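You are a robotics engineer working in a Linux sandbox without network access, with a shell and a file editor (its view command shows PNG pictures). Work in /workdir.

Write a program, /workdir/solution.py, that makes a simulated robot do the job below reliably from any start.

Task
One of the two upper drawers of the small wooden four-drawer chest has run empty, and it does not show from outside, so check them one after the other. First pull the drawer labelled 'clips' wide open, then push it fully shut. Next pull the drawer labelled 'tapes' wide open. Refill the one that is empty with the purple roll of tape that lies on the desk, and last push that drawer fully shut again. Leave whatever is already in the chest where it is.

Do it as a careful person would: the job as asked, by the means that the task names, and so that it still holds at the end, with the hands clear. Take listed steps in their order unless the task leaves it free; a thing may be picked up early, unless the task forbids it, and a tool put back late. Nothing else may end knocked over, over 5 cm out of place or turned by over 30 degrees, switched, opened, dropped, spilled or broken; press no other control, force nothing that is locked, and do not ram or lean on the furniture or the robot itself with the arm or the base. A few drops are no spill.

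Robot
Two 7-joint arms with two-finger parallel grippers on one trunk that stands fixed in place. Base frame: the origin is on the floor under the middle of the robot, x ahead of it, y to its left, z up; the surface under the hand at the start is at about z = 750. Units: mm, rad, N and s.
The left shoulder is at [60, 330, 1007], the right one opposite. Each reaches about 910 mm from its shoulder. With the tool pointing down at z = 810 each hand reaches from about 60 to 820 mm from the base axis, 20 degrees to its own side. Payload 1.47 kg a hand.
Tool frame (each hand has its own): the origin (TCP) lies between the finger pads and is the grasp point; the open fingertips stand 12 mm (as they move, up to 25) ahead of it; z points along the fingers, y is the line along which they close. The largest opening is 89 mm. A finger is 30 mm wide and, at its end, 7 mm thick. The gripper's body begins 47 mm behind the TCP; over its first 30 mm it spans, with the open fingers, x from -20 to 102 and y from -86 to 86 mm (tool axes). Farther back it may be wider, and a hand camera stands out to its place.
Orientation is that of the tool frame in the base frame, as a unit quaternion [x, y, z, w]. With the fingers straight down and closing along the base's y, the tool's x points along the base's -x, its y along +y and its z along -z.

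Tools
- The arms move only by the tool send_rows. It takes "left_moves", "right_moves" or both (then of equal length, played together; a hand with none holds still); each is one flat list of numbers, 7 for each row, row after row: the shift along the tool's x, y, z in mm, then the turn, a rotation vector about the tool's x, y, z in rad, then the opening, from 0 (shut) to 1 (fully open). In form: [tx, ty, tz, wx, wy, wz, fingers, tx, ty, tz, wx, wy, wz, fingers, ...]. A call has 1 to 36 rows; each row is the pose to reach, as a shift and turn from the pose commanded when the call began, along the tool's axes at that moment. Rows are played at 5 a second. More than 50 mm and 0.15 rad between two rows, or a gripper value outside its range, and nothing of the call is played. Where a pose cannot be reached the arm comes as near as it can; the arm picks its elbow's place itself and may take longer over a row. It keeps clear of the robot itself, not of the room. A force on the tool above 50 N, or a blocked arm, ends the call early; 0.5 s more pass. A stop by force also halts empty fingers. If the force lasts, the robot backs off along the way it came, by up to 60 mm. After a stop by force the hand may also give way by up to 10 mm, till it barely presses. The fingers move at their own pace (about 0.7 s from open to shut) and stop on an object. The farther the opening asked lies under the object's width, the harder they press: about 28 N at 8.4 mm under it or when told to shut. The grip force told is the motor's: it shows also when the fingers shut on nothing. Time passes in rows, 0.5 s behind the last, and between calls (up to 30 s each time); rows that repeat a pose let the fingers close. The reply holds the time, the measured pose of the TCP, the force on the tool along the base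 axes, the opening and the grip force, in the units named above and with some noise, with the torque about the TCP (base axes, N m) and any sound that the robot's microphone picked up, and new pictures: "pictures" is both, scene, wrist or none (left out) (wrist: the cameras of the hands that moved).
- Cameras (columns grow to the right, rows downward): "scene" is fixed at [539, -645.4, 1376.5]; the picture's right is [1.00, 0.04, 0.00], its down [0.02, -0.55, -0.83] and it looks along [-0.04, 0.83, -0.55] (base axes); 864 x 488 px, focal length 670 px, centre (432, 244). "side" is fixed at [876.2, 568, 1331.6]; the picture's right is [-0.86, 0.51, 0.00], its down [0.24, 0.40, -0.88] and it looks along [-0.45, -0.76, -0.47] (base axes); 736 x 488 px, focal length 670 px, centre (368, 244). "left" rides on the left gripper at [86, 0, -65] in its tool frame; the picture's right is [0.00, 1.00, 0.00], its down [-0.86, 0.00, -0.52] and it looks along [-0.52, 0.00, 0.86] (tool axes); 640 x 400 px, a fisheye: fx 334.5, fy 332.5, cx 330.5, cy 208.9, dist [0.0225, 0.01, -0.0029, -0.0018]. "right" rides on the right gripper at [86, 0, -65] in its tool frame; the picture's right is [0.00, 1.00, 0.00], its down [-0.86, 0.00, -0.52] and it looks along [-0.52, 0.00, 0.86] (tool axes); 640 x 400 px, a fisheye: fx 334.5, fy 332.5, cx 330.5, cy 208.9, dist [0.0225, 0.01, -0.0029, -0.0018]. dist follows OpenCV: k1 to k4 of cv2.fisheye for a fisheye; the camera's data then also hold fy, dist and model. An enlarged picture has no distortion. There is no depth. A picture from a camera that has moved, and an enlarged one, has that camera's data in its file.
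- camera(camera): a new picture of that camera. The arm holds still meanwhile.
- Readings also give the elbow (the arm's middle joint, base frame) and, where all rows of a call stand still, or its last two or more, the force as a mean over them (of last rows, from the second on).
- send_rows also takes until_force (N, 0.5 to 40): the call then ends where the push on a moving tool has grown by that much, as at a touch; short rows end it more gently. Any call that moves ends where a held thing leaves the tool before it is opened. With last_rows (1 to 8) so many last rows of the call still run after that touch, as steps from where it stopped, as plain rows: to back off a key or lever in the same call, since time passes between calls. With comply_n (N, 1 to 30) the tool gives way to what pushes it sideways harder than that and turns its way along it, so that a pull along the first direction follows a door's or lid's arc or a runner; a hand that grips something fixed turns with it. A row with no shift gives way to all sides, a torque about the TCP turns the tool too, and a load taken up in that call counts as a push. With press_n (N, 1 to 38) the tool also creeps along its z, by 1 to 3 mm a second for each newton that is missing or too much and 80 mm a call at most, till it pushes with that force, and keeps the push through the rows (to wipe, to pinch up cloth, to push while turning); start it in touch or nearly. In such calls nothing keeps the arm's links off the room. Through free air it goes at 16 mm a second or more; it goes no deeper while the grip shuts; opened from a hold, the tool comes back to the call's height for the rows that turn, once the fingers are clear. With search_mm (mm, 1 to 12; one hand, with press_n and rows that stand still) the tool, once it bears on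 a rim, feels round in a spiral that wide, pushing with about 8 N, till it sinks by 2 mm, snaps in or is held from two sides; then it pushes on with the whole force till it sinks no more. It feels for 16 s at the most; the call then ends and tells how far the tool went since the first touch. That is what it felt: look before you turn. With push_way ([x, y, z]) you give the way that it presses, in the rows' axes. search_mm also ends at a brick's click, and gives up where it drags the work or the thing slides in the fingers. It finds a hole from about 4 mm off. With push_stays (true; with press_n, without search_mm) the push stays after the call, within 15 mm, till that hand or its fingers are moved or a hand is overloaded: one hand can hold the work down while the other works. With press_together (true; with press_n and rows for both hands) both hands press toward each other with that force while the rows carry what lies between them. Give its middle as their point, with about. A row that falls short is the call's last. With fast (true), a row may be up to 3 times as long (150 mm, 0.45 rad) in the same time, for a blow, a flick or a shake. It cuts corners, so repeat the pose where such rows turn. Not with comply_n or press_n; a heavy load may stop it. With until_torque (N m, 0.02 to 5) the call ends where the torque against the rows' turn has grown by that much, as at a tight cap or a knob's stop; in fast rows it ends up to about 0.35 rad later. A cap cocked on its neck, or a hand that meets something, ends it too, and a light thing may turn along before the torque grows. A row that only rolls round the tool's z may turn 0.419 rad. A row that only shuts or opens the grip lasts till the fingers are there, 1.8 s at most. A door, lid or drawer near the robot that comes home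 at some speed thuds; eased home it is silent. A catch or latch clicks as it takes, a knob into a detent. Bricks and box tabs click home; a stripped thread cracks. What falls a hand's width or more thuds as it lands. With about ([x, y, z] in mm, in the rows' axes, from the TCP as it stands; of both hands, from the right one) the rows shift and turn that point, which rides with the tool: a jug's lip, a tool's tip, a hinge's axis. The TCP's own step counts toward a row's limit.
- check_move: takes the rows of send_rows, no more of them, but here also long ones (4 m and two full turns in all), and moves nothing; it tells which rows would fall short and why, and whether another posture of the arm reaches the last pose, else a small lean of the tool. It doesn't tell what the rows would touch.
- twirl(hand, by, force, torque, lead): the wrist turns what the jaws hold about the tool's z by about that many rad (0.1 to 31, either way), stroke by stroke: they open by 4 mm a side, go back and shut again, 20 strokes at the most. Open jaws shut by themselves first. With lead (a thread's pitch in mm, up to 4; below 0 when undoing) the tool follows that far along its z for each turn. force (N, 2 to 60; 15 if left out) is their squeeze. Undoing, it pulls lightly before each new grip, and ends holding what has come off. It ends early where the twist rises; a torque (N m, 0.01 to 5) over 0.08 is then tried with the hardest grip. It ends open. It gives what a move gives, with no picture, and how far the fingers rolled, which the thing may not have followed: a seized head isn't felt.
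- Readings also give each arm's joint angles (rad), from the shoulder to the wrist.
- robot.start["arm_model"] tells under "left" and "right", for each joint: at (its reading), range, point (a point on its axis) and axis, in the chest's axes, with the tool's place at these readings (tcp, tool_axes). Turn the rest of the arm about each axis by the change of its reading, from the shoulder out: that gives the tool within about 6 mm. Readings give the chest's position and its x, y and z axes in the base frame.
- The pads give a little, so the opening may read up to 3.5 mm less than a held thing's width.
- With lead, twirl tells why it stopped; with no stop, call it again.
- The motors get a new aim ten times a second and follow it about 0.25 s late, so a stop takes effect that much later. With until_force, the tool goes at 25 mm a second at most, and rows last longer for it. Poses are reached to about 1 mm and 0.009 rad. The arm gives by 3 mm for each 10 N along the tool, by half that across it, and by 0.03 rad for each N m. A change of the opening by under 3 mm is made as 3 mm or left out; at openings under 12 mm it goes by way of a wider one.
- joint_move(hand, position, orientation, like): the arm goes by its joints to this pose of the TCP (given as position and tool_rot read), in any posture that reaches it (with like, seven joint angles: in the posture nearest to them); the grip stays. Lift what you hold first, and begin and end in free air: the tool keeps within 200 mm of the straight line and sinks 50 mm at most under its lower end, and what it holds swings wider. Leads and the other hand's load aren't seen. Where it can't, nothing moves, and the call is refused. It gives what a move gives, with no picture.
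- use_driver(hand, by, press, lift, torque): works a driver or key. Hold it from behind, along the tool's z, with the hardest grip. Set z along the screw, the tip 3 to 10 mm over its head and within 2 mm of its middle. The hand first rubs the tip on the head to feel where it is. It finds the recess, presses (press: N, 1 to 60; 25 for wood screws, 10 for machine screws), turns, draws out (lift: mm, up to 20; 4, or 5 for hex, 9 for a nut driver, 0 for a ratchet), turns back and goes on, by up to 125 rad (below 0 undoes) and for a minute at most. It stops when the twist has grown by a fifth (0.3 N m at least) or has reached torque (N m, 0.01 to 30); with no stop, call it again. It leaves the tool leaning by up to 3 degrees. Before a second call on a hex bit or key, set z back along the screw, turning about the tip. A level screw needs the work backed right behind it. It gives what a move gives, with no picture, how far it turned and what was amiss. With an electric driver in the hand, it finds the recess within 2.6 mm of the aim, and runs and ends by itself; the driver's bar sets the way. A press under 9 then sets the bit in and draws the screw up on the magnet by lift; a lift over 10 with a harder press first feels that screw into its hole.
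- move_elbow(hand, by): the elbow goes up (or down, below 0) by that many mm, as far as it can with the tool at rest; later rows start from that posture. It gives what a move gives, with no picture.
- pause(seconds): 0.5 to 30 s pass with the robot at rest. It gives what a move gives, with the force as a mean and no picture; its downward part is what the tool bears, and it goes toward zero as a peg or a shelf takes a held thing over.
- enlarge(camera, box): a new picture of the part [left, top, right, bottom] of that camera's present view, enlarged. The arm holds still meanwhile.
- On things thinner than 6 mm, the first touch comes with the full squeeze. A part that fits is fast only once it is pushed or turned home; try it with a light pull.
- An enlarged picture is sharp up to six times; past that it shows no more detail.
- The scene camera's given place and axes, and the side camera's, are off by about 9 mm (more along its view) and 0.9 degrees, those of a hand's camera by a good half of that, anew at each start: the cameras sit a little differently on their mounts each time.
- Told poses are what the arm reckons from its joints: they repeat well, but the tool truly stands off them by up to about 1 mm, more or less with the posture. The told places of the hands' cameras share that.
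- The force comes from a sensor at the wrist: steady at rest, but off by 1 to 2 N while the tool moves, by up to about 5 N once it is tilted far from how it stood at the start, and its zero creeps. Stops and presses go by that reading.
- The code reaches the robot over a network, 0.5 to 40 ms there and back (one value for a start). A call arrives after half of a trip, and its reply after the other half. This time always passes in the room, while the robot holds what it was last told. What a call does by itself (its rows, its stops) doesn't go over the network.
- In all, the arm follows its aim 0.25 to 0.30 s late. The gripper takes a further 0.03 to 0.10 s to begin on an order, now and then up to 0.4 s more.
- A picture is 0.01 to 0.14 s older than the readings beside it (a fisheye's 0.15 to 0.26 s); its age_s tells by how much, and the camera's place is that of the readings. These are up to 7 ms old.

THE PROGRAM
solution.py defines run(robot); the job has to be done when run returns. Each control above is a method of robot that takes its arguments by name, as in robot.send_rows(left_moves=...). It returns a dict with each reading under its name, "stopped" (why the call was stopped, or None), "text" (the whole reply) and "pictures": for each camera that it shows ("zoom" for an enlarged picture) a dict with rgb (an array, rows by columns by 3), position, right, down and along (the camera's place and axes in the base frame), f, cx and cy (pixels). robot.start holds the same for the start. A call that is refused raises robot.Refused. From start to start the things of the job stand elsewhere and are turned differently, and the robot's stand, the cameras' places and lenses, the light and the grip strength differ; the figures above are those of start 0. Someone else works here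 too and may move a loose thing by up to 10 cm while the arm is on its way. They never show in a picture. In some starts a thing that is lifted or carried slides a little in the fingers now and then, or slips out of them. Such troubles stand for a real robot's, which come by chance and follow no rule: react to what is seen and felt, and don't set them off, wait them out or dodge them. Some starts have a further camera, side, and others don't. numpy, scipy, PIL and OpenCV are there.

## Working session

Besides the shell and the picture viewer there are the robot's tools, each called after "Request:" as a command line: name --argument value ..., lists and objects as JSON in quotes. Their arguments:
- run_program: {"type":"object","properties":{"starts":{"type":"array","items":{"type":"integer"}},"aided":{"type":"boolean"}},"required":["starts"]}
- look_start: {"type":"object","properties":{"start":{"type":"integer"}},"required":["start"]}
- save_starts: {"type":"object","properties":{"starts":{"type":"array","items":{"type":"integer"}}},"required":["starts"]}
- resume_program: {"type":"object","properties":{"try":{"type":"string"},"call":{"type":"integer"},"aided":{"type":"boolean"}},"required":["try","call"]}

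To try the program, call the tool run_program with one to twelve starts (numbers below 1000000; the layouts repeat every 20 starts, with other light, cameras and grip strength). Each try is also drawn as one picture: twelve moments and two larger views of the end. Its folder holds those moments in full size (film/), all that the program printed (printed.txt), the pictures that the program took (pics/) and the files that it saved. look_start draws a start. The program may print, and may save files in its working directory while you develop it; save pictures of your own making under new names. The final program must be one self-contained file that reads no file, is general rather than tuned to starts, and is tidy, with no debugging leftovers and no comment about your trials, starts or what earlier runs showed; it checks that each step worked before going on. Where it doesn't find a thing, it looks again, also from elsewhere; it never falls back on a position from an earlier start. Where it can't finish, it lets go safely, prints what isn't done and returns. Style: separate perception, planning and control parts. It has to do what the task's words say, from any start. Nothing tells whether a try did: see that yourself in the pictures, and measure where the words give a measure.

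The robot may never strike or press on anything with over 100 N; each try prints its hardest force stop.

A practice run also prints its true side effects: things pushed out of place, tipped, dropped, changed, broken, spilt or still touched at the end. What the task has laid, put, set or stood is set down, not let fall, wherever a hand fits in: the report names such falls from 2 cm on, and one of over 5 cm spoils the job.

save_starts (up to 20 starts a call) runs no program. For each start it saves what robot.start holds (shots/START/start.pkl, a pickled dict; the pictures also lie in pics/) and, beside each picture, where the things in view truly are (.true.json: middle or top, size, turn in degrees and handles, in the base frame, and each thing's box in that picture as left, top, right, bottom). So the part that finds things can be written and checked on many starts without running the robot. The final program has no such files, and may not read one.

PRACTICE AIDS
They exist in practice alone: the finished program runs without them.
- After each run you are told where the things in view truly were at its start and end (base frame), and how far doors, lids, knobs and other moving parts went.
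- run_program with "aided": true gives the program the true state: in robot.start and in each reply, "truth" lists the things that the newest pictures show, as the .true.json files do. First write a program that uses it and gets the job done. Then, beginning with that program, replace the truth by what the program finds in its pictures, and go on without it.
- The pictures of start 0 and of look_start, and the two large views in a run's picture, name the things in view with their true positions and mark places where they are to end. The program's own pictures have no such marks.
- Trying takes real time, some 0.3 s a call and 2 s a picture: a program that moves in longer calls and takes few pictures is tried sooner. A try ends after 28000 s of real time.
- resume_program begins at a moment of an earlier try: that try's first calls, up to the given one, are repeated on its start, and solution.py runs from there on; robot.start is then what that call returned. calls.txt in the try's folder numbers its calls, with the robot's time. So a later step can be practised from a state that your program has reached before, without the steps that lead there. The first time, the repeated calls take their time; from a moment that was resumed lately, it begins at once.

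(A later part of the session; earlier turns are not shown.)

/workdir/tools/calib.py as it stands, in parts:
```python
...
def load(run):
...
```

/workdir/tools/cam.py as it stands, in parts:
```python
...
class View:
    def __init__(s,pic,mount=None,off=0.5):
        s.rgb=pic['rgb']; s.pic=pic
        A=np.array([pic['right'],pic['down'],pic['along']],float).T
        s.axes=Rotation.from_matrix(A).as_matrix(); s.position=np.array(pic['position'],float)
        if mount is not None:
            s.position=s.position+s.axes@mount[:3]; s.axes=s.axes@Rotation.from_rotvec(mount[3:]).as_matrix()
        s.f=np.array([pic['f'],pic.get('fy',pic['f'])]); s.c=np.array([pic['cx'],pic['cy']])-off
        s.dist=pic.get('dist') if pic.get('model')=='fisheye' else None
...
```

View /workdir/view/a.jpg

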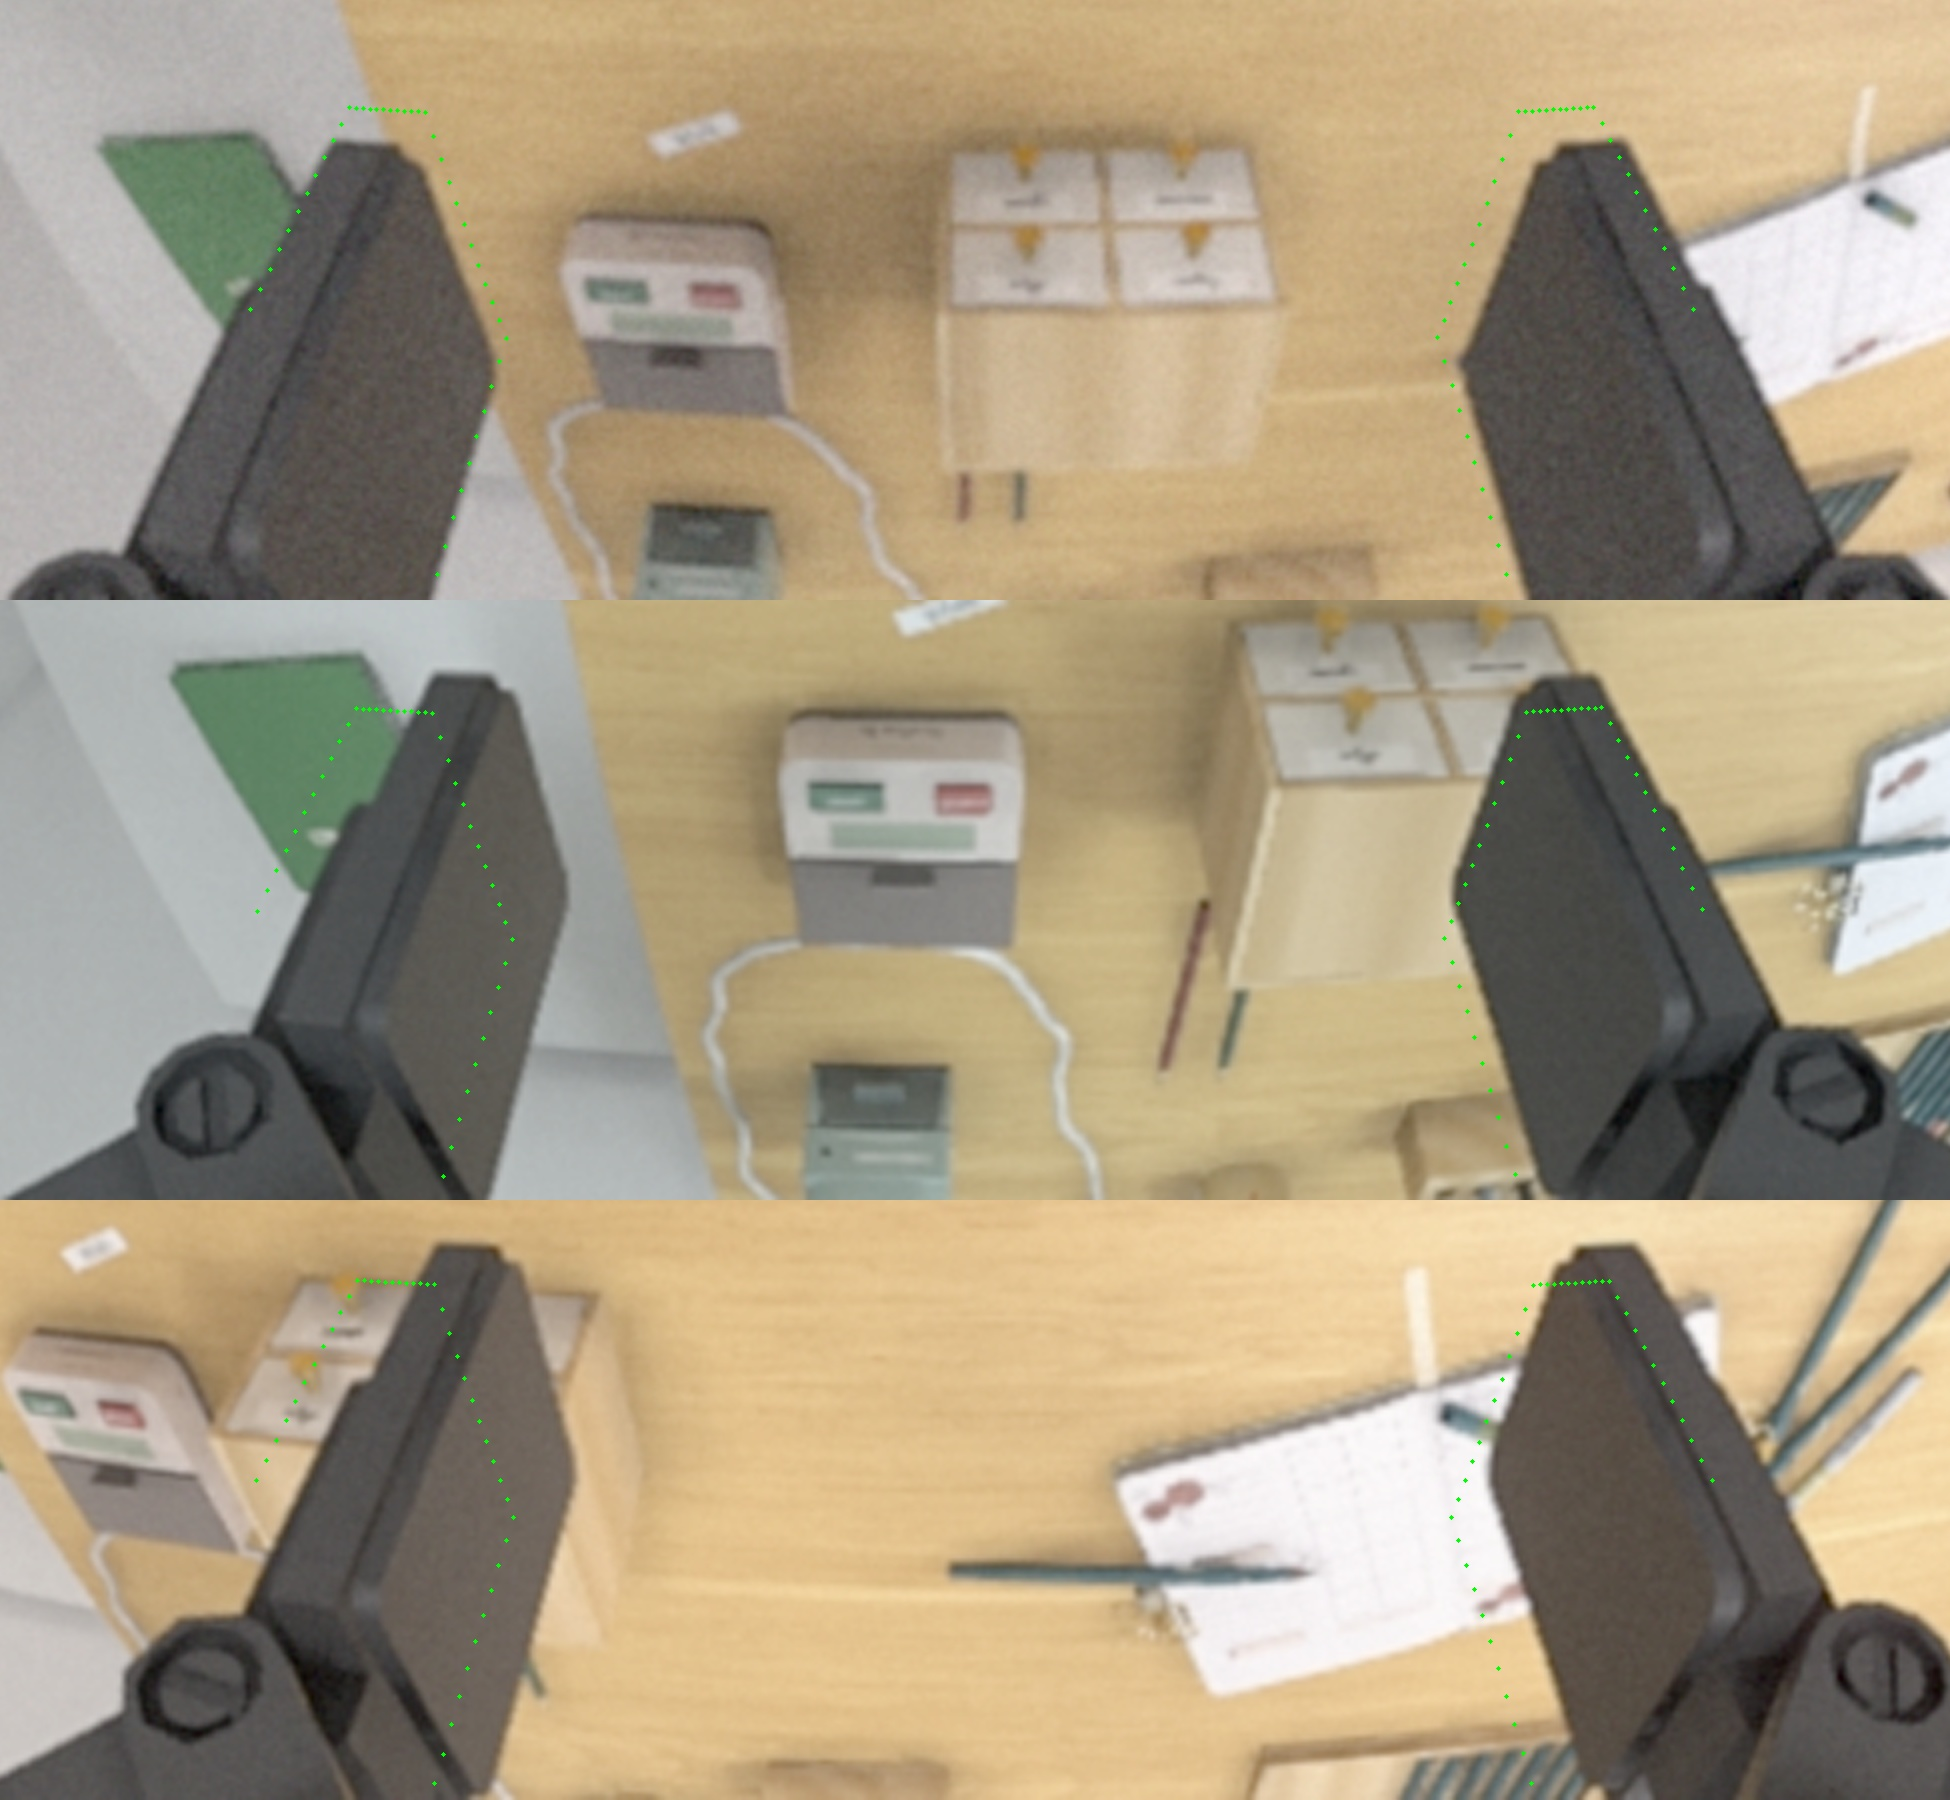

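```bash
cd /workdir; mkdir -p src; cat > src/a_head.py <<'E'
"""Check the two upper drawers of a small chest and refill the empty one with a purple roll of tape.

The chest is so light that it slides before a drawer's stop can be felt, so every step is measured
and checked with the hand cameras.  Parts: perception (pictures to things), planning (things to
poses), control (poses to calls) and the job itself.  Units: mm, rad, N and s.
"""
import itertools
from dataclasses import dataclass, replace
from functools import cached_property

import cv2
import numpy as np
from scipy.ndimage import gaussian_filter1d, median_filter
from scipy.optimize import least_squares
from scipy.spatial.transform import Rotation

UP = np.array([0.0, 0.0, 1.0])
DESK_HEIGHT = 750.0

# The gripper, in tool axes.
FULL_OPENING = 89.0
FINGER_HALF_WIDTH = 15.0
CAMERA_PLACE = np.array([86.0, 0.0, -65.0])
CAMERA_TILT = np.radians(31.0)
# Outline of a finger as its hand's camera sees it: two ends (x, y beyond the pad, z beyond the
# tip), the way out of the finger, and the number of points.
FINGER_OUTLINE = (
    ((-10.0, 0.0, -0.8), (11.0, 0.0, -0.8), (0, -1, 0), 10),
    ((-14.5, 0.0, -5.0), (-14.5, 0.0, -28.0), (0, -1, 0), 10),
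    ((15.0, 3.2, -0.3), (15.0, 6.0, -0.3), (0, 0, 1), 5),
    ((15.0, 7.0, -3.0), (15.0, 7.0, -13.0), (0, 1, 0), 6),
)

# The chest, in its own axes: the origin is at the foot of the middle of its front, x points into
# it, y to the left of someone who faces it, z up.
CHEST_SIZE = (120.0, 144.0, 99.0)
COLUMNS = (-34.7, 34.7)
DRAWER_HALF_WIDTH = 32.4
LOWER_ROW, UPPER_ROW = (4.5, 47.2), (52.5, 94.6)
DRAWER_TRAVEL = 90.0
DRAWER_FLOOR = 55.0
DRAWER_INNER_HALF_WIDTH = 28.5
DRAWER_FRONT_WALL = 4.0
KNOB_HEIGHTS = (21.0, 68.0)
KNOB_LENGTH = 16.0
KNOB_DIAMETER = 13.0

# The roll of tape.
ROLL_RADIUS = 21.4
ROLL_CORE_RADIUS = 15.6
ROLL_HEIGHT = 15.0


class Trouble(Exception):
    """A step could not be done."""


@dataclass(frozen=True)
class Pose:
    position: np.ndarray
    rotation: Rotation

    def to_base(self, points):
        return self.position + np.asarray(points, float) @ self.rotation.as_matrix().T

    def to_local(self, points):
        return (np.asarray(points, float) - self.position) @ self.rotation.as_matrix()

    def shifted(self, shift):
        return Pose(self.position + shift, self.rotation)

    def at_height(self, z):
        return self.shifted((z - self.position[2]) * UP)


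def about_z(angle):
    return Rotation.from_rotvec(angle * UP)


def grid(*axes):
    """All combinations of the given values, one in each row."""
    return np.array(list(itertools.product(*axes)), float)


def tip_reach(opening):
    """How far the fingertips stand ahead of the TCP: they swing on 55 mm links."""
    return np.sqrt(55.0 ** 2 - (opening / 2 - 9.0) ** 2) - 29.9


@dataclass(frozen=True)
class Chest:
    origin: np.ndarray
    yaw: float
    pulled: tuple = (0.0, 0.0)  # how far the upper drawer of each column stands out

    @cached_property
    def frame(self):
        return Pose(self.origin, about_z(self.yaw))

    @property
    def desk(self):
        return self.origin[2]

    def with_pulled(self, column, distance):
        return replace(self, pulled=tuple(distance if i == column else p for i, p in enumerate(self.pulled)))

    def drawer_boxes(self):
        """Low and high corners of what shows of the two upper, then the two lower drawers."""
        rows = [UPPER_ROW] * 2 + [LOWER_ROW] * 2
        return np.array([[[-out, y - DRAWER_HALF_WIDTH, row[0]], [0.0, y + DRAWER_HALF_WIDTH, row[1]]]
                         for out, y, row in zip(self.pulled + (0.0, 0.0), COLUMNS * 2, rows)])

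    def knob_boxes(self):
        heights = [KNOB_HEIGHTS[1]] * 2 + [KNOB_HEIGHTS[0]] * 2
        r = KNOB_DIAMETER / 2
        return np.array([[[-out - KNOB_LENGTH, y - r, z - r], [-out, y + r, z + r]]
                         for out, y, z in zip(self.pulled + (0.0, 0.0), COLUMNS * 2, heights)])

    def boxes(self):
        depth, width, height = CHEST_SIZE
        body = [[[0.0, -width / 2, 0.0], [depth, width / 2, height]]]
        return np.concatenate([body, self.drawer_boxes(), self.knob_boxes()])


@dataclass(frozen=True)
class Roll:
    centre: np.ndarray
    axis: np.ndarray

    @property
    def tilt(self):
        return np.arccos(min(1.0, abs(self.axis[2])))

    @property
    def lowest(self):
        return self.centre[2] - ROLL_HEIGHT / 2 * np.cos(self.tilt) - ROLL_RADIUS * np.sin(self.tilt)

    @property
    def highest(self):
        return 2 * self.centre[2] - self.lowest


E
cat > src/b_perception.py <<'E'
# ----------------------------------------------------------------------------------------------
# Perception
# ----------------------------------------------------------------------------------------------

class View:
    """A picture with its camera.  mount corrects the told camera: a shift and a turn in its own axes."""

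    def __init__(self, picture, mount=np.zeros(6)):
        self.picture = picture
        self.rgb = picture["rgb"]
        told = Rotation.from_matrix(np.array([picture[k] for k in ("right", "down", "along")], float).T)
        self.position = np.asarray(picture["position"], float) + told.apply(mount[:3])
        self.axes = (told * Rotation.from_rotvec(mount[3:])).as_matrix()
        self.focal = np.array([picture["f"], picture.get("fy", picture["f"])])
        self.centre = np.array([picture["cx"], picture["cy"]]) - 0.5
        self.fisheye = picture["dist"] if picture.get("model") == "fisheye" else None

    @cached_property
    def light(self):
        return self.rgb.astype(np.float32).mean(axis=2)

    @cached_property
    def _log_colour(self):
        return np.log(self.rgb.astype(np.float32) + 20.0)

    @cached_property
    def warmth(self):
        """Yellow against blue, whatever the shading: high on wood and brass, low on the drawers."""
        return self._log_colour @ np.float32([0.5, 0.5, -1.0])

    @cached_property
    def purple(self):
        """Magenta against green, which a warm or cool light hardly changes; reds are left out."""
        red, green, blue = np.moveaxis(self._log_colour, 2, 0)
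        return (red + blue) / 2 - green - np.maximum(red - blue - 0.3, 0.0) * 0.6

    def project(self, points):
        q = (np.asarray(points, float) - self.position) @ self.axes
        if self.fisheye is None:
            return q[..., :2] / np.maximum(q[..., 2:], 1e-3) * self.focal + self.centre
        radius = np.hypot(q[..., 0], q[..., 1]) + 1e-9
        angle = np.minimum(np.arctan2(radius, q[..., 2]), 1.4)
        bent = angle * np.polyval([*self.fisheye[::-1], 1.0], angle ** 2)
        return q[..., :2] * (bent / radius)[..., None] * self.focal + self.centre

    def contains(self, pixels, margin=2.0):
        size = np.array(self.rgb.shape[1::-1])
        return np.all((pixels >= margin) & (pixels <= size - 1 - margin), axis=-1)

    @cached_property
    def fingers(self):
        """Mask of a hand camera's own fingers: the dark patches that touch the picture's lower edge."""
        if self.fisheye is None:
            return np.zeros(self.light.shape, np.float32)
        dark = cv2.GaussianBlur(self.light, (0, 0), 1.0) < 0.45 * np.median(self.light)
        dark[:self.light.shape[0] * 11 // 20] = False
        _, labels = cv2.connectedComponents(cv2.morphologyEx(dark.astype(np.uint8), cv2.MORPH_OPEN, np.ones((5, 5))))
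        mask = np.isin(labels, labels[-1][labels[-1] > 0])
        return cv2.dilate(mask.astype(np.float32), np.ones((5, 5)))

    def shows(self, points):
        pixels = self.project(points)
        return self.contains(pixels) & (sample(self.fingers, pixels) < 0.5)

    def read(self, channel, points):
        return sample(channel, self.project(points))


def sample(channel, pixels):
    """The channel's values at pixels given in an array of any shape."""
    flat = np.asarray(pixels, np.float32).reshape(-1, 2)
    padded = np.pad(flat, ((0, -len(flat) % 1024), (0, 0))).reshape(-1, 1024, 2)
    values = cv2.remap(channel, padded, None, cv2.INTER_LINEAR, borderMode=cv2.BORDER_REPLICATE)
    return values.ravel()[:len(flat)].reshape(np.shape(pixels)[:-1])


def rays_hit(boxes, eye, targets, limit):
    """For each target, whether the ray from the eye meets a box within limit times the target's distance."""
    direction = targets - eye
    direction = np.where(np.abs(direction) < 1e-9, 1e-9, direction)
    crossings = (boxes - eye) / direction[..., None, None, :]
    enter, leave = crossings.min(axis=-2).max(axis=-1), crossings.max(axis=-2).min(axis=-1)
    return np.any((enter <= leave) & (enter < limit) & (leave > 0), axis=-1)


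def pixel_normals(view, points, tangents, outward):
    """Unit vectors in the picture across the edges at these points, on the outward side."""
    pixels = view.project(points)
    along = view.project(points + 0.5 * tangents) - pixels
    normals = along[:, ::-1] * [-1, 1] / (np.linalg.norm(along, axis=1, keepdims=True) + 1e-9)
    return normals * np.sign(np.sum((view.project(points + 0.5 * outward) - pixels) * normals, axis=1))[:, None]


def contrast(channel, pixels, normals, reach):
    """Mean rise of the channel across an outline; pixels may hold many outlines."""
    return (sample(channel, pixels + reach * normals) - sample(channel, pixels - reach * normals)).mean(axis=-1)


def fit_outline(channel, outline, guess, spread, least_slope, reaches=(6, 4, 3, 2)):
    """Fit a model's outline to the places where the channel rises most steeply.

    outline(parameters) gives a function from parameters to pixels, and the normals there.  spread
    is how far each parameter may be from the guess.  Returns the parameters and the share of the
    outline that lies on an edge.
    """
    parameters, support = np.array(guess, float), 0.0
    for reach in reaches:
        locate, normals = outline(parameters)
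        if len(normals) < 12:
            return parameters, 0.0
        pixels = locate(parameters)
        steps = np.arange(-reach - 3, reach + 3.01, 0.25)
        profiles = sample(channel, pixels[:, None] + steps[:, None] * normals[:, None])
        slopes = 4 * gaussian_filter1d(profiles, 3.0, axis=1, order=1) * (np.abs(steps) <= reach)
        edges = pixels + steps[slopes.argmax(axis=1), None] * normals
        found = slopes.max(axis=1) > least_slope

        def misses(trial):
            return np.sum((locate(trial) - edges) * normals, axis=1)[found]

        parameters = least_squares(lambda trial: np.r_[misses(trial), (trial - guess) / spread], parameters,
                                   loss="soft_l1", f_scale=0.7, x_scale=spread).x
        support = np.sum(np.abs(misses(parameters)) < 1.2) / len(found)
    return parameters, support


def calibrate_mount(picture, tool, opening):
    """Find how a hand camera truly sits from the outline of its open fingers; returns mount and support."""
    points, tangents, outward = [], [], []
    for sign, (start, end, out, count) in itertools.product((-1, 1), FINGER_OUTLINE):
        mirror = np.array([1, sign, 1])
        points.append((np.linspace(start, end, count) + [0, opening / 2, tip_reach(opening)]) * mirror)
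        tangents.append(np.tile(np.subtract(end, start) * mirror / 10, (count, 1)))
        outward.append(np.tile(out * mirror, (count, 1)))
    points = tool.to_base(np.concatenate(points))
    told = View(picture)
    normals = pixel_normals(told, points, *(tool.rotation.apply(np.concatenate(v)) for v in (tangents, outward)))
    light = told.light / np.float32(np.median(told.light))

    shifts = grid(np.arange(-15, 15.1, 1.0), np.arange(-15, 15.1, 1.0), np.arange(-24, 24.1, 3.0))
    scores = contrast(np.minimum(light, 0.7), told.project(points - (shifts @ told.axes.T)[:, None]), normals, 3.0)
    guess = np.r_[shifts[scores.argmax()], 0, 0, 0]
    spread = np.array([8, 8, 8, 0.003, 0.003, 0.008])
    return fit_outline(light, lambda _: (lambda mount: View(picture, mount).project(points), normals),
                       guess, spread, least_slope=0.04)


def search_chest(view, desk):
    """The place on the desk that looks most like the shut chest; returns it and the correlation."""
    pale = np.concatenate([grid([0], y + np.array([-26, -16, 16, 26]), np.linspace(*row, 5)[1:4])
                           for y in COLUMNS for row in (LOWER_ROW, UPPER_ROW)])
    across = np.linspace(-60, 60, 7)
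    shelf = (LOWER_ROW[1] + UPPER_ROW[0]) / 2
    wood = np.concatenate([grid([0], [-73, 0, 73], np.unique(pale[:, 2])), grid([0], across, [shelf]),
                           grid([4, 30], across, [CHEST_SIZE[2]]), grid([-8], across, [0])])
    points = np.concatenate([pale, wood])
    template = np.r_[-np.ones(len(pale)), np.ones(len(wood))]

    step, rim = 3.0, 32
    xs, ys = np.arange(250, 1050, step), np.arange(-700, 700, step)
    plane = np.stack(np.broadcast_arrays(xs[:, None], ys, desk), axis=-1)
    layers = {z: (view.read(view.warmth, plane + z * UP), view.shows(plane + z * UP).astype(np.float32))
              for z in np.unique(points[:, 2])}
    best = (None, 0.0)
    for yaw in np.radians(np.arange(-56, 57, 7)):
        sums = np.zeros((5, len(xs) - 2 * rim, len(ys) - 2 * rim), np.float32)
        for (i, j, _), z, sign in zip(np.rint(about_z(yaw).apply(points) / step).astype(int), points[:, 2], template):
            value, seen = (layer[rim + i:i - rim, rim + j:j - rim] for layer in layers[z])
            sums += np.stack([seen, seen * sign, seen * value, seen * value * sign, seen * value ** 2])
        count = np.maximum(sums[0], 1)
        mean_sign, mean, product, square = sums[1:] / count
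        score = (product - mean * mean_sign) / np.sqrt((square - mean ** 2 + 0.003) * (1.001 - mean_sign ** 2))
        score *= np.minimum(count / (0.8 * len(points)), 1.0)
        score *= (plane[rim:-rim, rim:-rim] - view.position) @ about_z(yaw).apply([1, 0, 0]) > 50
        i, j = np.unravel_index(score.argmax(), score.shape)
        if score[i, j] > best[1]:
            best = Chest(plane[rim + i, rim + j], yaw), float(score[i, j])
    return best


def drawer_outline(view, chest):
    """Visible points on the outlines of the four drawers: box index, place in the box (0 to 1), normals."""
    eye = chest.frame.to_local(view.position)
    boxes = chest.drawer_boxes()
    index, places, tangents, outward = [], [], [], []
    for number, box in enumerate(boxes):
        for along, ends in itertools.product(range(3), itertools.product((0, 1), repeat=2)):
            sides = [axis for axis in range(3) if axis != along]
            facing = [(eye[axis] - box[end, axis]) * (2 * end - 1) > 0 for axis, end in zip(sides, ends)]
            if facing[0] == facing[1]:
                continue
            for share in np.linspace(0.08, 0.92, int((box[1, along] - box[0, along]) / 4)):
                place, out = np.full(3, share), np.zeros(3)
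                place[sides], out[sides] = ends, 2 * np.array(ends) - 1
                index.append(number)
                places.append(place)
                tangents.append(np.eye(3)[along])
                outward.append(out)
    index, places, tangents, outward = map(np.array, (index, places, tangents, outward))
    local = boxes[index, 0] + places * (boxes[index, 1] - boxes[index, 0])
    across = np.cross(tangents, local - eye)
    across *= (np.sign(np.sum(across * outward, axis=1)) / np.linalg.norm(across, axis=1))[:, None]
    knobs = chest.knob_boxes() + np.array([[-1.5], [1.5]])
    hidden = rays_hit(chest.boxes(), eye, local, 0.99) | rays_hit(knobs, eye, local, np.inf)
    hidden |= rays_hit(boxes, eye, local + 1.2 * across, np.inf)
    points = chest.frame.to_base(local)
    keep = ~hidden & view.shows(points)
    turn = chest.frame.rotation
    normals = pixel_normals(view, points, turn.apply(tangents), turn.apply(across))
    return index[keep], places[keep], normals[keep]


def outline_points(chest, index, places):
    boxes = chest.drawer_boxes()[index]
    return chest.frame.to_base(boxes[:, 0] + places * (boxes[:, 1] - boxes[:, 0]))


def measure_pulled(view, chest, column):
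    """Roughly how far an upper drawer stands out: the extent that best explains what is pale."""
    eye = chest.frame.to_local(view.position)
    low, high = chest.with_pulled(column, DRAWER_TRAVEL + 8).drawer_boxes()[column]
    xs, ys, zs = (np.arange(a, b, 1.5) for a, b in zip(low, high))
    targets = np.concatenate([grid(xs, ys, [low[2]]), grid(xs, [low[1], high[1]], zs)])
    targets = targets[view.shows(chest.frame.to_base(targets))]
    front = chest.frame.to_base(grid([0], np.linspace(-90, 90, 40), np.linspace(-15, 110, 30)))
    threshold = np.mean(np.percentile(view.read(view.warmth, front), [12, 75]))
    paleness = np.clip(threshold - view.read(view.warmth, chest.frame.to_base(targets)), -0.15, 0.15)
    distances = np.arange(0.0, DRAWER_TRAVEL + 7, 2.0)
    scores = [paleness[rays_hit(chest.with_pulled(column, d).drawer_boxes(), eye, targets, np.inf)].sum()
              for d in distances]
    return distances[np.argmax(scores)]


def refine_chest(view, chest, columns=(), spread=(5.0, 5.0, 5.0, 0.05)):
    """Fit the chest's place, and how far the drawers of these columns stand out; returns it and the support."""
    def rebuilt(parameters):
        result = Chest(parameters[:3], parameters[3], chest.pulled)
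        for column, distance in zip(columns, parameters[4:]):
            result = result.with_pulled(column, distance)
        return result

    def outline(parameters):
        model = rebuilt(np.r_[parameters[:4], np.maximum(parameters[4:], 0.0)])
        index, places, normals = drawer_outline(view, model)
        return lambda trial: view.project(outline_points(rebuilt(trial), index, places)), normals

    for column in columns:
        chest = chest.with_pulled(column, measure_pulled(view, chest, column))
    guess = np.r_[chest.origin, chest.yaw, [chest.pulled[column] for column in columns]]
    parameters, support = fit_outline(view.warmth, outline, guess, np.r_[spread, [5.0] * len(columns)],
                                      least_slope=0.03, reaches=(10, 7, 4, 3, 2))
    return rebuilt(np.r_[parameters[:4], np.maximum(parameters[4:], 0.0)]), support


def word_shape(word):
    """Where along a lower-case word (0 to 1) its strokes rise above and hang below the small letters."""
    widths = np.array([0.6 if letter in "fijlt" else 1.0 for letter in word])
    stems = (np.cumsum(widths) - widths + 0.3) / widths.sum()
    return np.array([stems[[letter in group for letter in word]].mean() for group in ("bdfhklt", "gjpqy")])


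def label_shape(view, chest, column):
    """word_shape of the ink on the label of an upper drawer, or None where no word is seen."""
    ys, zs = COLUMNS[column] + np.arange(27, -27, -0.2), np.arange(UPPER_ROW[1] - 3, KNOB_HEIGHTS[1] + 6, -0.2)
    patch = view.read(view.light, chest.frame.to_base(np.stack(np.broadcast_arrays(0.0, ys, zs[:, None]), axis=-1)))
    darkness = 1 - cv2.GaussianBlur(patch, (0, 0), 0.8) / cv2.morphologyEx(patch, cv2.MORPH_CLOSE, np.ones((15, 15)))
    ink = darkness > max(0.25, 0.5 * darkness.max())
    if ink.sum() < 200:
        return None
    rows, cols = np.nonzero(ink)
    left, right = np.percentile(cols, [0.5, 99.5])
    band = np.nonzero(ink.sum(axis=1) > 0.5 * ink.sum(axis=1).max())[0]
    margin = 0.25 * (band[-1] - band[0])
    parts = cols[rows < band[0] - margin], cols[rows > band[-1] + margin]
    if min(map(len, parts)) < 5:
        return None
    return np.array([(np.median(part) - left) / (right - left) for part in parts])


def read_labels(view, chest, words):
    """The column of each of the two words, or None where the labels can't be told apart."""
    shapes = [label_shape(view, chest, column) for column in (0, 1)]
    if any(shape is None for shape in shapes):
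        return None
    costs = {order: sum(np.abs(shapes[column] - word_shape(word)).sum() for word, column in zip(words, order))
             for order in ((0, 1), (1, 0))}
    best, other = sorted(costs, key=costs.get)
    return dict(zip(words, best)) if costs[other] - costs[best] > 0.15 else None


def filled_share(view, chest, column):
    """The share of an open drawer's floor that stands out from the plain lining in colour or detail."""
    half = DRAWER_INNER_HALF_WIDTH - 4
    xs, ys = np.arange(DRAWER_FRONT_WALL + 2, 100, 0.5) - chest.pulled[column], np.arange(-half, half, 0.5)
    floor = np.stack(np.broadcast_arrays(xs[:, None], COLUMNS[column] + ys, DRAWER_FLOOR), axis=-1)
    eye = chest.frame.to_local(view.position)
    at_rim = floor + (eye - floor) * (UPPER_ROW[1] + 2 - DRAWER_FLOOR) / (eye[2] - DRAWER_FLOOR)
    floor = floor[(at_rim[:, 0, 0] > xs[0]) & (at_rim[:, 0, 0] < -5)]
    light, warmth, purple = (cv2.GaussianBlur(view.read(channel, chest.frame.to_base(floor)), (0, 0), 1.2)
                             for channel in (np.log(view.light + 20), view.warmth, view.purple))
    odd = np.abs(light - median_filter(light, 21, mode="nearest")) > 0.13
    odd |= np.hypot(warmth - np.median(warmth), purple - np.median(purple)) > 0.16
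    return float(odd.mean())


def search_roll(view, level):
    """The place on a level surface that looks most like the purple roll; returns it and the score."""
    step = 2.0
    xs, ys = np.arange(150, 950, step), np.arange(-650, 750, step)
    plane = np.stack(np.broadcast_arrays(xs[:, None], ys, level + 0.75 * ROLL_HEIGHT), axis=-1)
    seen = view.shows(plane)
    purple = np.clip((view.read(view.purple, plane) - 0.02) / 0.1, 0.0, 1.0) * seen
    offsets = np.arange(-24, 25) * step
    radius = np.hypot(offsets[:, None], offsets)
    ring = (radius > ROLL_CORE_RADIUS - 1) & (radius < ROLL_RADIUS + 1)
    around = (radius > ROLL_RADIUS + 12) & (radius < 48)
    score = cv2.filter2D(purple.astype(np.float32), -1, ring / ring.sum() - 2 * around / around.sum())
    i, j = np.unravel_index(score.argmax(), score.shape)
    return Roll(np.r_[plane[i, j, :2], level + ROLL_HEIGHT / 2], UP), float(score[i, j])


def refine_roll(view, roll, spread=(8.0, 8.0, 4.0, 0.1, 0.1), hidden=None):
    """Fit the roll's place and axis to its outline and its core; returns it and the support."""
    first = np.cross(roll.axis, np.eye(3)[np.argmin(np.abs(roll.axis))])
    first /= np.linalg.norm(first)
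    basis = np.array([first, np.cross(roll.axis, first), roll.axis])
    angles = np.linspace(0, 2 * np.pi, 60, endpoint=False)
    radial = np.stack([np.cos(angles), np.sin(angles), 0 * angles], axis=1) @ basis

    def turn(parameters):
        return Rotation.from_rotvec(parameters[3:] @ basis[:2])

    def outline(parameters):
        eye = turn(parameters).inv().apply(view.position - parameters[:3])
        top = np.sign(eye @ roll.axis) * ROLL_HEIGHT / 2 * roll.axis
        wall_shows = radial @ eye > ROLL_RADIUS
        rim = ROLL_RADIUS * radial + np.where(wall_shows[:, None], -top, top)
        local = np.concatenate([rim, ROLL_CORE_RADIUS * radial + top])
        inward = turn(parameters).apply(np.concatenate([-radial, radial]))
        points = parameters[:3] + turn(parameters).apply(local)
        normals = pixel_normals(view, points, np.cross(inward, turn(parameters).apply(roll.axis)), inward)
        keep = view.contains(view.project(points), 4.0)
        if hidden is not None:
            keep &= ~hidden(points)
        return lambda trial: view.project(trial[:3] + turn(trial).apply(local[keep])), normals[keep]

    guess = np.r_[roll.centre, 0, 0]
    locate, normals = outline(guess)
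    if len(normals) < 12:
        return roll, 0.0
    shifts = grid(*[np.arange(-12, 12.1, 1.0)] * 2) @ view.axes[:, :2].T
    scores = contrast(view.purple, np.array([locate(guess + np.r_[shift, 0, 0]) for shift in shifts]), normals, 3.0)
    guess[:3] += shifts[scores.argmax()]
    parameters, support = fit_outline(view.purple, outline, guess, np.array(spread), least_slope=0.012)
    return Roll(parameters[:3], turn(parameters).apply(roll.axis)), support


E
cat > tools/t1.py <<'E'
import sys,pickle,json,glob,time
exec(open('src/a_head.py').read()+open('src/b_perception.py').read())
def tool(r,h): return Pose(np.array(r[h+'_position']),Rotation.from_quat(r[h+'_tool_rot']))
if __name__=='__main__':
  M=[]
  for s in range(20):
    d=pickle.load(open(f'shots/{s}/start.pkl','rb')); T={}
    for f in glob.glob(f'shots/{s}/pics/*.true.json'):
        for t in json.load(open(f))['things']:
            if 'centre' in t: T[t['name']]=t
    org=(np.array(T["'clips' drawer"]['handles'][0])+T["'tapes' drawer"]['handles'][0])/2+[13,0,-68]; tp=np.array(T['plum washi tape']['centre'])
    out=f'{s:2d}'
    for h in ('left','right','scene','side'):
        m=np.zeros(6)
        if h in('left','right'):
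            m,sup=calibrate_mount(d['pictures'][h],tool(d,h),d[h+'_gripper_width']); M.append(m)
            v=View(d['pictures'][h],m); t0=time.time(); c,sc=search_chest(v,750.); dt=time.time()-t0
            out+=f' | {h[0]} {sup:.2f} chest {sc:.2f} {np.linalg.norm(c.origin-org):4.0f} {np.degrees(c.yaw):3.0f}'
        v=View(d['pictures'][h],m); r,sc=search_roll(v,750.)
        out+=f' roll {sc:.2f} {np.linalg.norm(r.centre-tp):4.0f}'
    print(out)
  M=np.array(M); print(M.mean(0).round(4),M.std(0).round(4),dt)
E
python3 tools/t1.py
```

```text
 0 | l 0.89 chest 0.72    2   0 roll 0.68    2 | r 0.82 chest 0.88    2   0 roll 0.60    3 roll 0.67    5 roll 0.70   11
 1 | l 0.81 chest 0.57   13 -14 roll 0.40    4 | r 0.98 chest 0.86    4   0 roll 0.34    6 roll 0.38   13 roll 0.50    0
 2 | l 0.84 chest 0.86    6   0 roll 0.41    3 | r 0.92 chest 0.87    2   0 roll 0.44    2 roll 0.58   16 roll 0.37    6
 3 | l 0.81 chest 0.86    8   0 roll 0.46    6 | r 0.98 chest 0.88    3   0 roll 0.40    2 roll 0.36   17 roll 0.61    8
 4 | l 0.92 chest 0.47  442   7 roll 0.47    4 | r 0.85 chest 0.86    8   0 roll 0.55    8 roll 0.67    1 roll 0.56    6
 5 | l 0.81 chest 0.88    1   0 roll 0.54    0 | r 0.81 chest 0.88    3   0 roll 0.42    4 roll 0.50   16 roll 0.51   16
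 6 | l 0.87 chest 0.59   10   0 roll 0.49    4 | r 0.76 chest 0.88    3   0 roll 0.45    4 roll 0.63   12 roll 0.46    2
 7 | l 0.87 chest 0.54    5   0 roll 0.42    4 | r 0.90 chest 0.88    7   0 roll 0.49    4 roll 0.49    4 roll 0.49   13
 8 | l 0.85 chest 0.63    5   0 roll 0.51    1 | r 0.74 chest 0.87    2   0 roll 0.51    2 roll 0.53    8 roll 0.63    5
 9 | l 0.92 chest 0.48  424  14 roll 0.65    2 | r 0.71 chest 0.87    6   0 roll 0.20  643 roll 0.47   12 roll 0.63    4
10 | l 0.85 chest 0.88    4   0 roll 0.64    2 | r 0.74 chest 0.90    3   0 roll 0.68    3 roll 0.57   11 roll 0.53   21
11 | l 0.82 chest 0.58    5  -7 roll 0.43    2 | r 0.85 chest 0.89    4   0 roll 0.36    6 roll 0.55   14 roll 0.56    8
12 | l 0.79 chest 0.88    6   0 roll 0.53    2 | r 0.94 chest 0.78    4   0 roll 0.04  657 roll 0.47    7 roll 0.48   17
13 | l 0.76 chest 0.52    2   0 roll 0.43    1 | r 1.00 chest 0.88    4   0 roll 0.47    2 roll 0.55   28 roll 0.52    6
14 | l 0.77 chest 0.56    4  -7 roll 0.52    4 | r 0.92 chest 0.87    4   0 roll 0.51    4 roll 0.46   26 roll 0.51   18
15 | l 0.98 chest 0.64   14  -7 roll 0.57    4 | r 0.74 chest 0.87    6   0 roll 0.42    3 roll 0.49   17 roll 0.49    7
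16 | l 0.92 chest 0.74    6   0 roll 0.63    7 | r 0.84 chest 0.88    3   0 roll 0.34    4 roll 0.61   36 roll 0.64    8
17 | l 0.73 chest 0.83    5   0 roll 0.56    3 | r 1.00 chest 0.87    4   0 roll 0.41    4 roll 0.65   22 roll 0.46   22
18 | l 0.81 chest 0.75    7   0 roll 0.43    6 | r 0.94 chest 0.85    7   0 roll 0.27   13 roll 0.51    6 roll 0.38   28
19 | l 1.00 chest 0.66    7   0 roll 0.59    2 | r 0.95 chest 0.89    5   0 roll 0.64    2 roll 0.63   35 roll 0.73   11
[-5.1870e-01 -1.7500e-02 -1.1847e+00 -8.0000e-04  0.0000e+00 -1.3000e-03] [3.4788e+00 2.9834e+00 6.0596e+00 2.0000e-04 4.0000e-04 5.7000e-03] 1.4993259906768799
```

```bash
cd /workdir; ls; ls src tools runs; wc -l src/*; cat src/a_head.py
```

```text
pics
runs
shots
solution.py
src
start0
tools
view
runs:
002_start0
003_start0
004_start0
005_start12
005_start16
005_start18
005_start3
005_start7
005_start9
006_start9

src:
a_head.py
b_perception.py

tools:
base.py
calib.py
cam.py
mont.py
mounts.pkl
summ.py
t1.py
  142 src/a_head.py
  357 src/b_perception.py
  499 total
"""Check the two upper drawers of a small chest and refill the empty one with a purple roll of tape.

The chest is so light that it slides before a drawer's stop can be felt, so every step is measured
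and checked with the hand cameras.  Parts: perception (pictures to things), planning (things to
poses), control (poses to calls) and the job itself.  Units: mm, rad, N and s.
"""
import itertools
from dataclasses import dataclass, replace
from functools import cached_property

import cv2
import numpy as np
from scipy.ndimage import gaussian_filter1d, median_filter
from scipy.optimize import least_squares
from scipy.spatial.transform import Rotation

UP = np.array([0.0, 0.0, 1.0])
DESK_HEIGHT = 750.0

# The gripper, in tool axes.
FULL_OPENING = 89.0
FINGER_HALF_WIDTH = 15.0
CAMERA_PLACE = np.array([86.0, 0.0, -65.0])
CAMERA_TILT = np.radians(31.0)
# Outline of a finger as its hand's camera sees it: two ends (x, y beyond the pad, z beyond the
# tip), the way out of the finger, and the number of points.
FINGER_OUTLINE = (
    ((-10.0, 0.0, -0.8), (11.0, 0.0, -0.8), (0, -1, 0), 10),
    ((-14.5, 0.0, -5.0), (-14.5, 0.0, -28.0), (0, -1, 0), 10),
    ((15.0, 3.2, -0.3), (15.0, 6.0, -0.3), (0, 0, 1), 5),
    ((15.0, 7.0, -3.0), (15.0, 7.0, -13.0), (0, 1, 0), 6),
)

# The chest, in its own axes: the origin is at the foot of the middle of its front, x points into
# it, y to the left of someone who faces it, z up.
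CHEST_SIZE = (120.0, 144.0, 99.0)
COLUMNS = (-34.7, 34.7)
DRAWER_HALF_WIDTH = 32.4
LOWER_ROW, UPPER_ROW = (4.5, 47.2), (52.5, 94.6)
DRAWER_TRAVEL = 90.0
DRAWER_FLOOR = 55.0
DRAWER_INNER_HALF_WIDTH = 28.5
DRAWER_FRONT_WALL = 4.0
KNOB_HEIGHTS = (21.0, 68.0)
KNOB_LENGTH = 16.0
KNOB_DIAMETER = 13.0

# The roll of tape.
ROLL_RADIUS = 21.4
ROLL_CORE_RADIUS = 15.6
ROLL_HEIGHT = 15.0


class Trouble(Exception):
    """A step could not be done."""


@dataclass(frozen=True)
class Pose:
    position: np.ndarray
    rotation: Rotation

    def to_base(self, points):
        return self.position + np.asarray(points, float) @ self.rotation.as_matrix().T

    def to_local(self, points):
        return (np.asarray(points, float) - self.position) @ self.rotation.as_matrix()

    def shifted(self, shift):
        return Pose(self.position + shift, self.rotation)

    def at_height(self, z):
        return self.shifted((z - self.position[2]) * UP)


def about_z(angle):
    return Rotation.from_rotvec(angle * UP)


def grid(*axes):
    """All combinations of the given values, one in each row."""
    return np.array(list(itertools.product(*axes)), float)


def tip_reach(opening):
    """How far the fingertips stand ahead of the TCP: they swing on 55 mm links."""
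    return np.sqrt(55.0 ** 2 - (opening / 2 - 9.0) ** 2) - 29.9


@dataclass(frozen=True)
class Chest:
    origin: np.ndarray
    yaw: float
    pulled: tuple = (0.0, 0.0)  # how far the upper drawer of each column stands out

    @cached_property
    def frame(self):
        return Pose(self.origin, about_z(self.yaw))

    @property
    def desk(self):
        return self.origin[2]

    def with_pulled(self, column, distance):
        return replace(self, pulled=tuple(distance if i == column else p for i, p in enumerate(self.pulled)))

    def drawer_boxes(self):
        """Low and high corners of what shows of the two upper, then the two lower drawers."""
        rows = [UPPER_ROW] * 2 + [LOWER_ROW] * 2
        return np.array([[[-out, y - DRAWER_HALF_WIDTH, row[0]], [0.0, y + DRAWER_HALF_WIDTH, row[1]]]
                         for out, y, row in zip(self.pulled + (0.0, 0.0), COLUMNS * 2, rows)])

    def knob_boxes(self):
        heights = [KNOB_HEIGHTS[1]] * 2 + [KNOB_HEIGHTS[0]] * 2
        r = KNOB_DIAMETER / 2
        return np.array([[[-out - KNOB_LENGTH, y - r, z - r], [-out, y + r, z + r]]
                         for out, y, z in zip(self.pulled + (0.0, 0.0), COLUMNS * 2, heights)])

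    def boxes(self):
        depth, width, height = CHEST_SIZE
        body = [[[0.0, -width / 2, 0.0], [depth, width / 2, height]]]
        return np.concatenate([body, self.drawer_boxes(), self.knob_boxes()])


@dataclass(frozen=True)
class Roll:
    centre: np.ndarray
    axis: np.ndarray

    @property
    def tilt(self):
        return np.arccos(min(1.0, abs(self.axis[2])))

    @property
    def lowest(self):
        return self.centre[2] - ROLL_HEIGHT / 2 * np.cos(self.tilt) - ROLL_RADIUS * np.sin(self.tilt)

    @property
    def highest(self):
        return 2 * self.centre[2] - self.lowest
```

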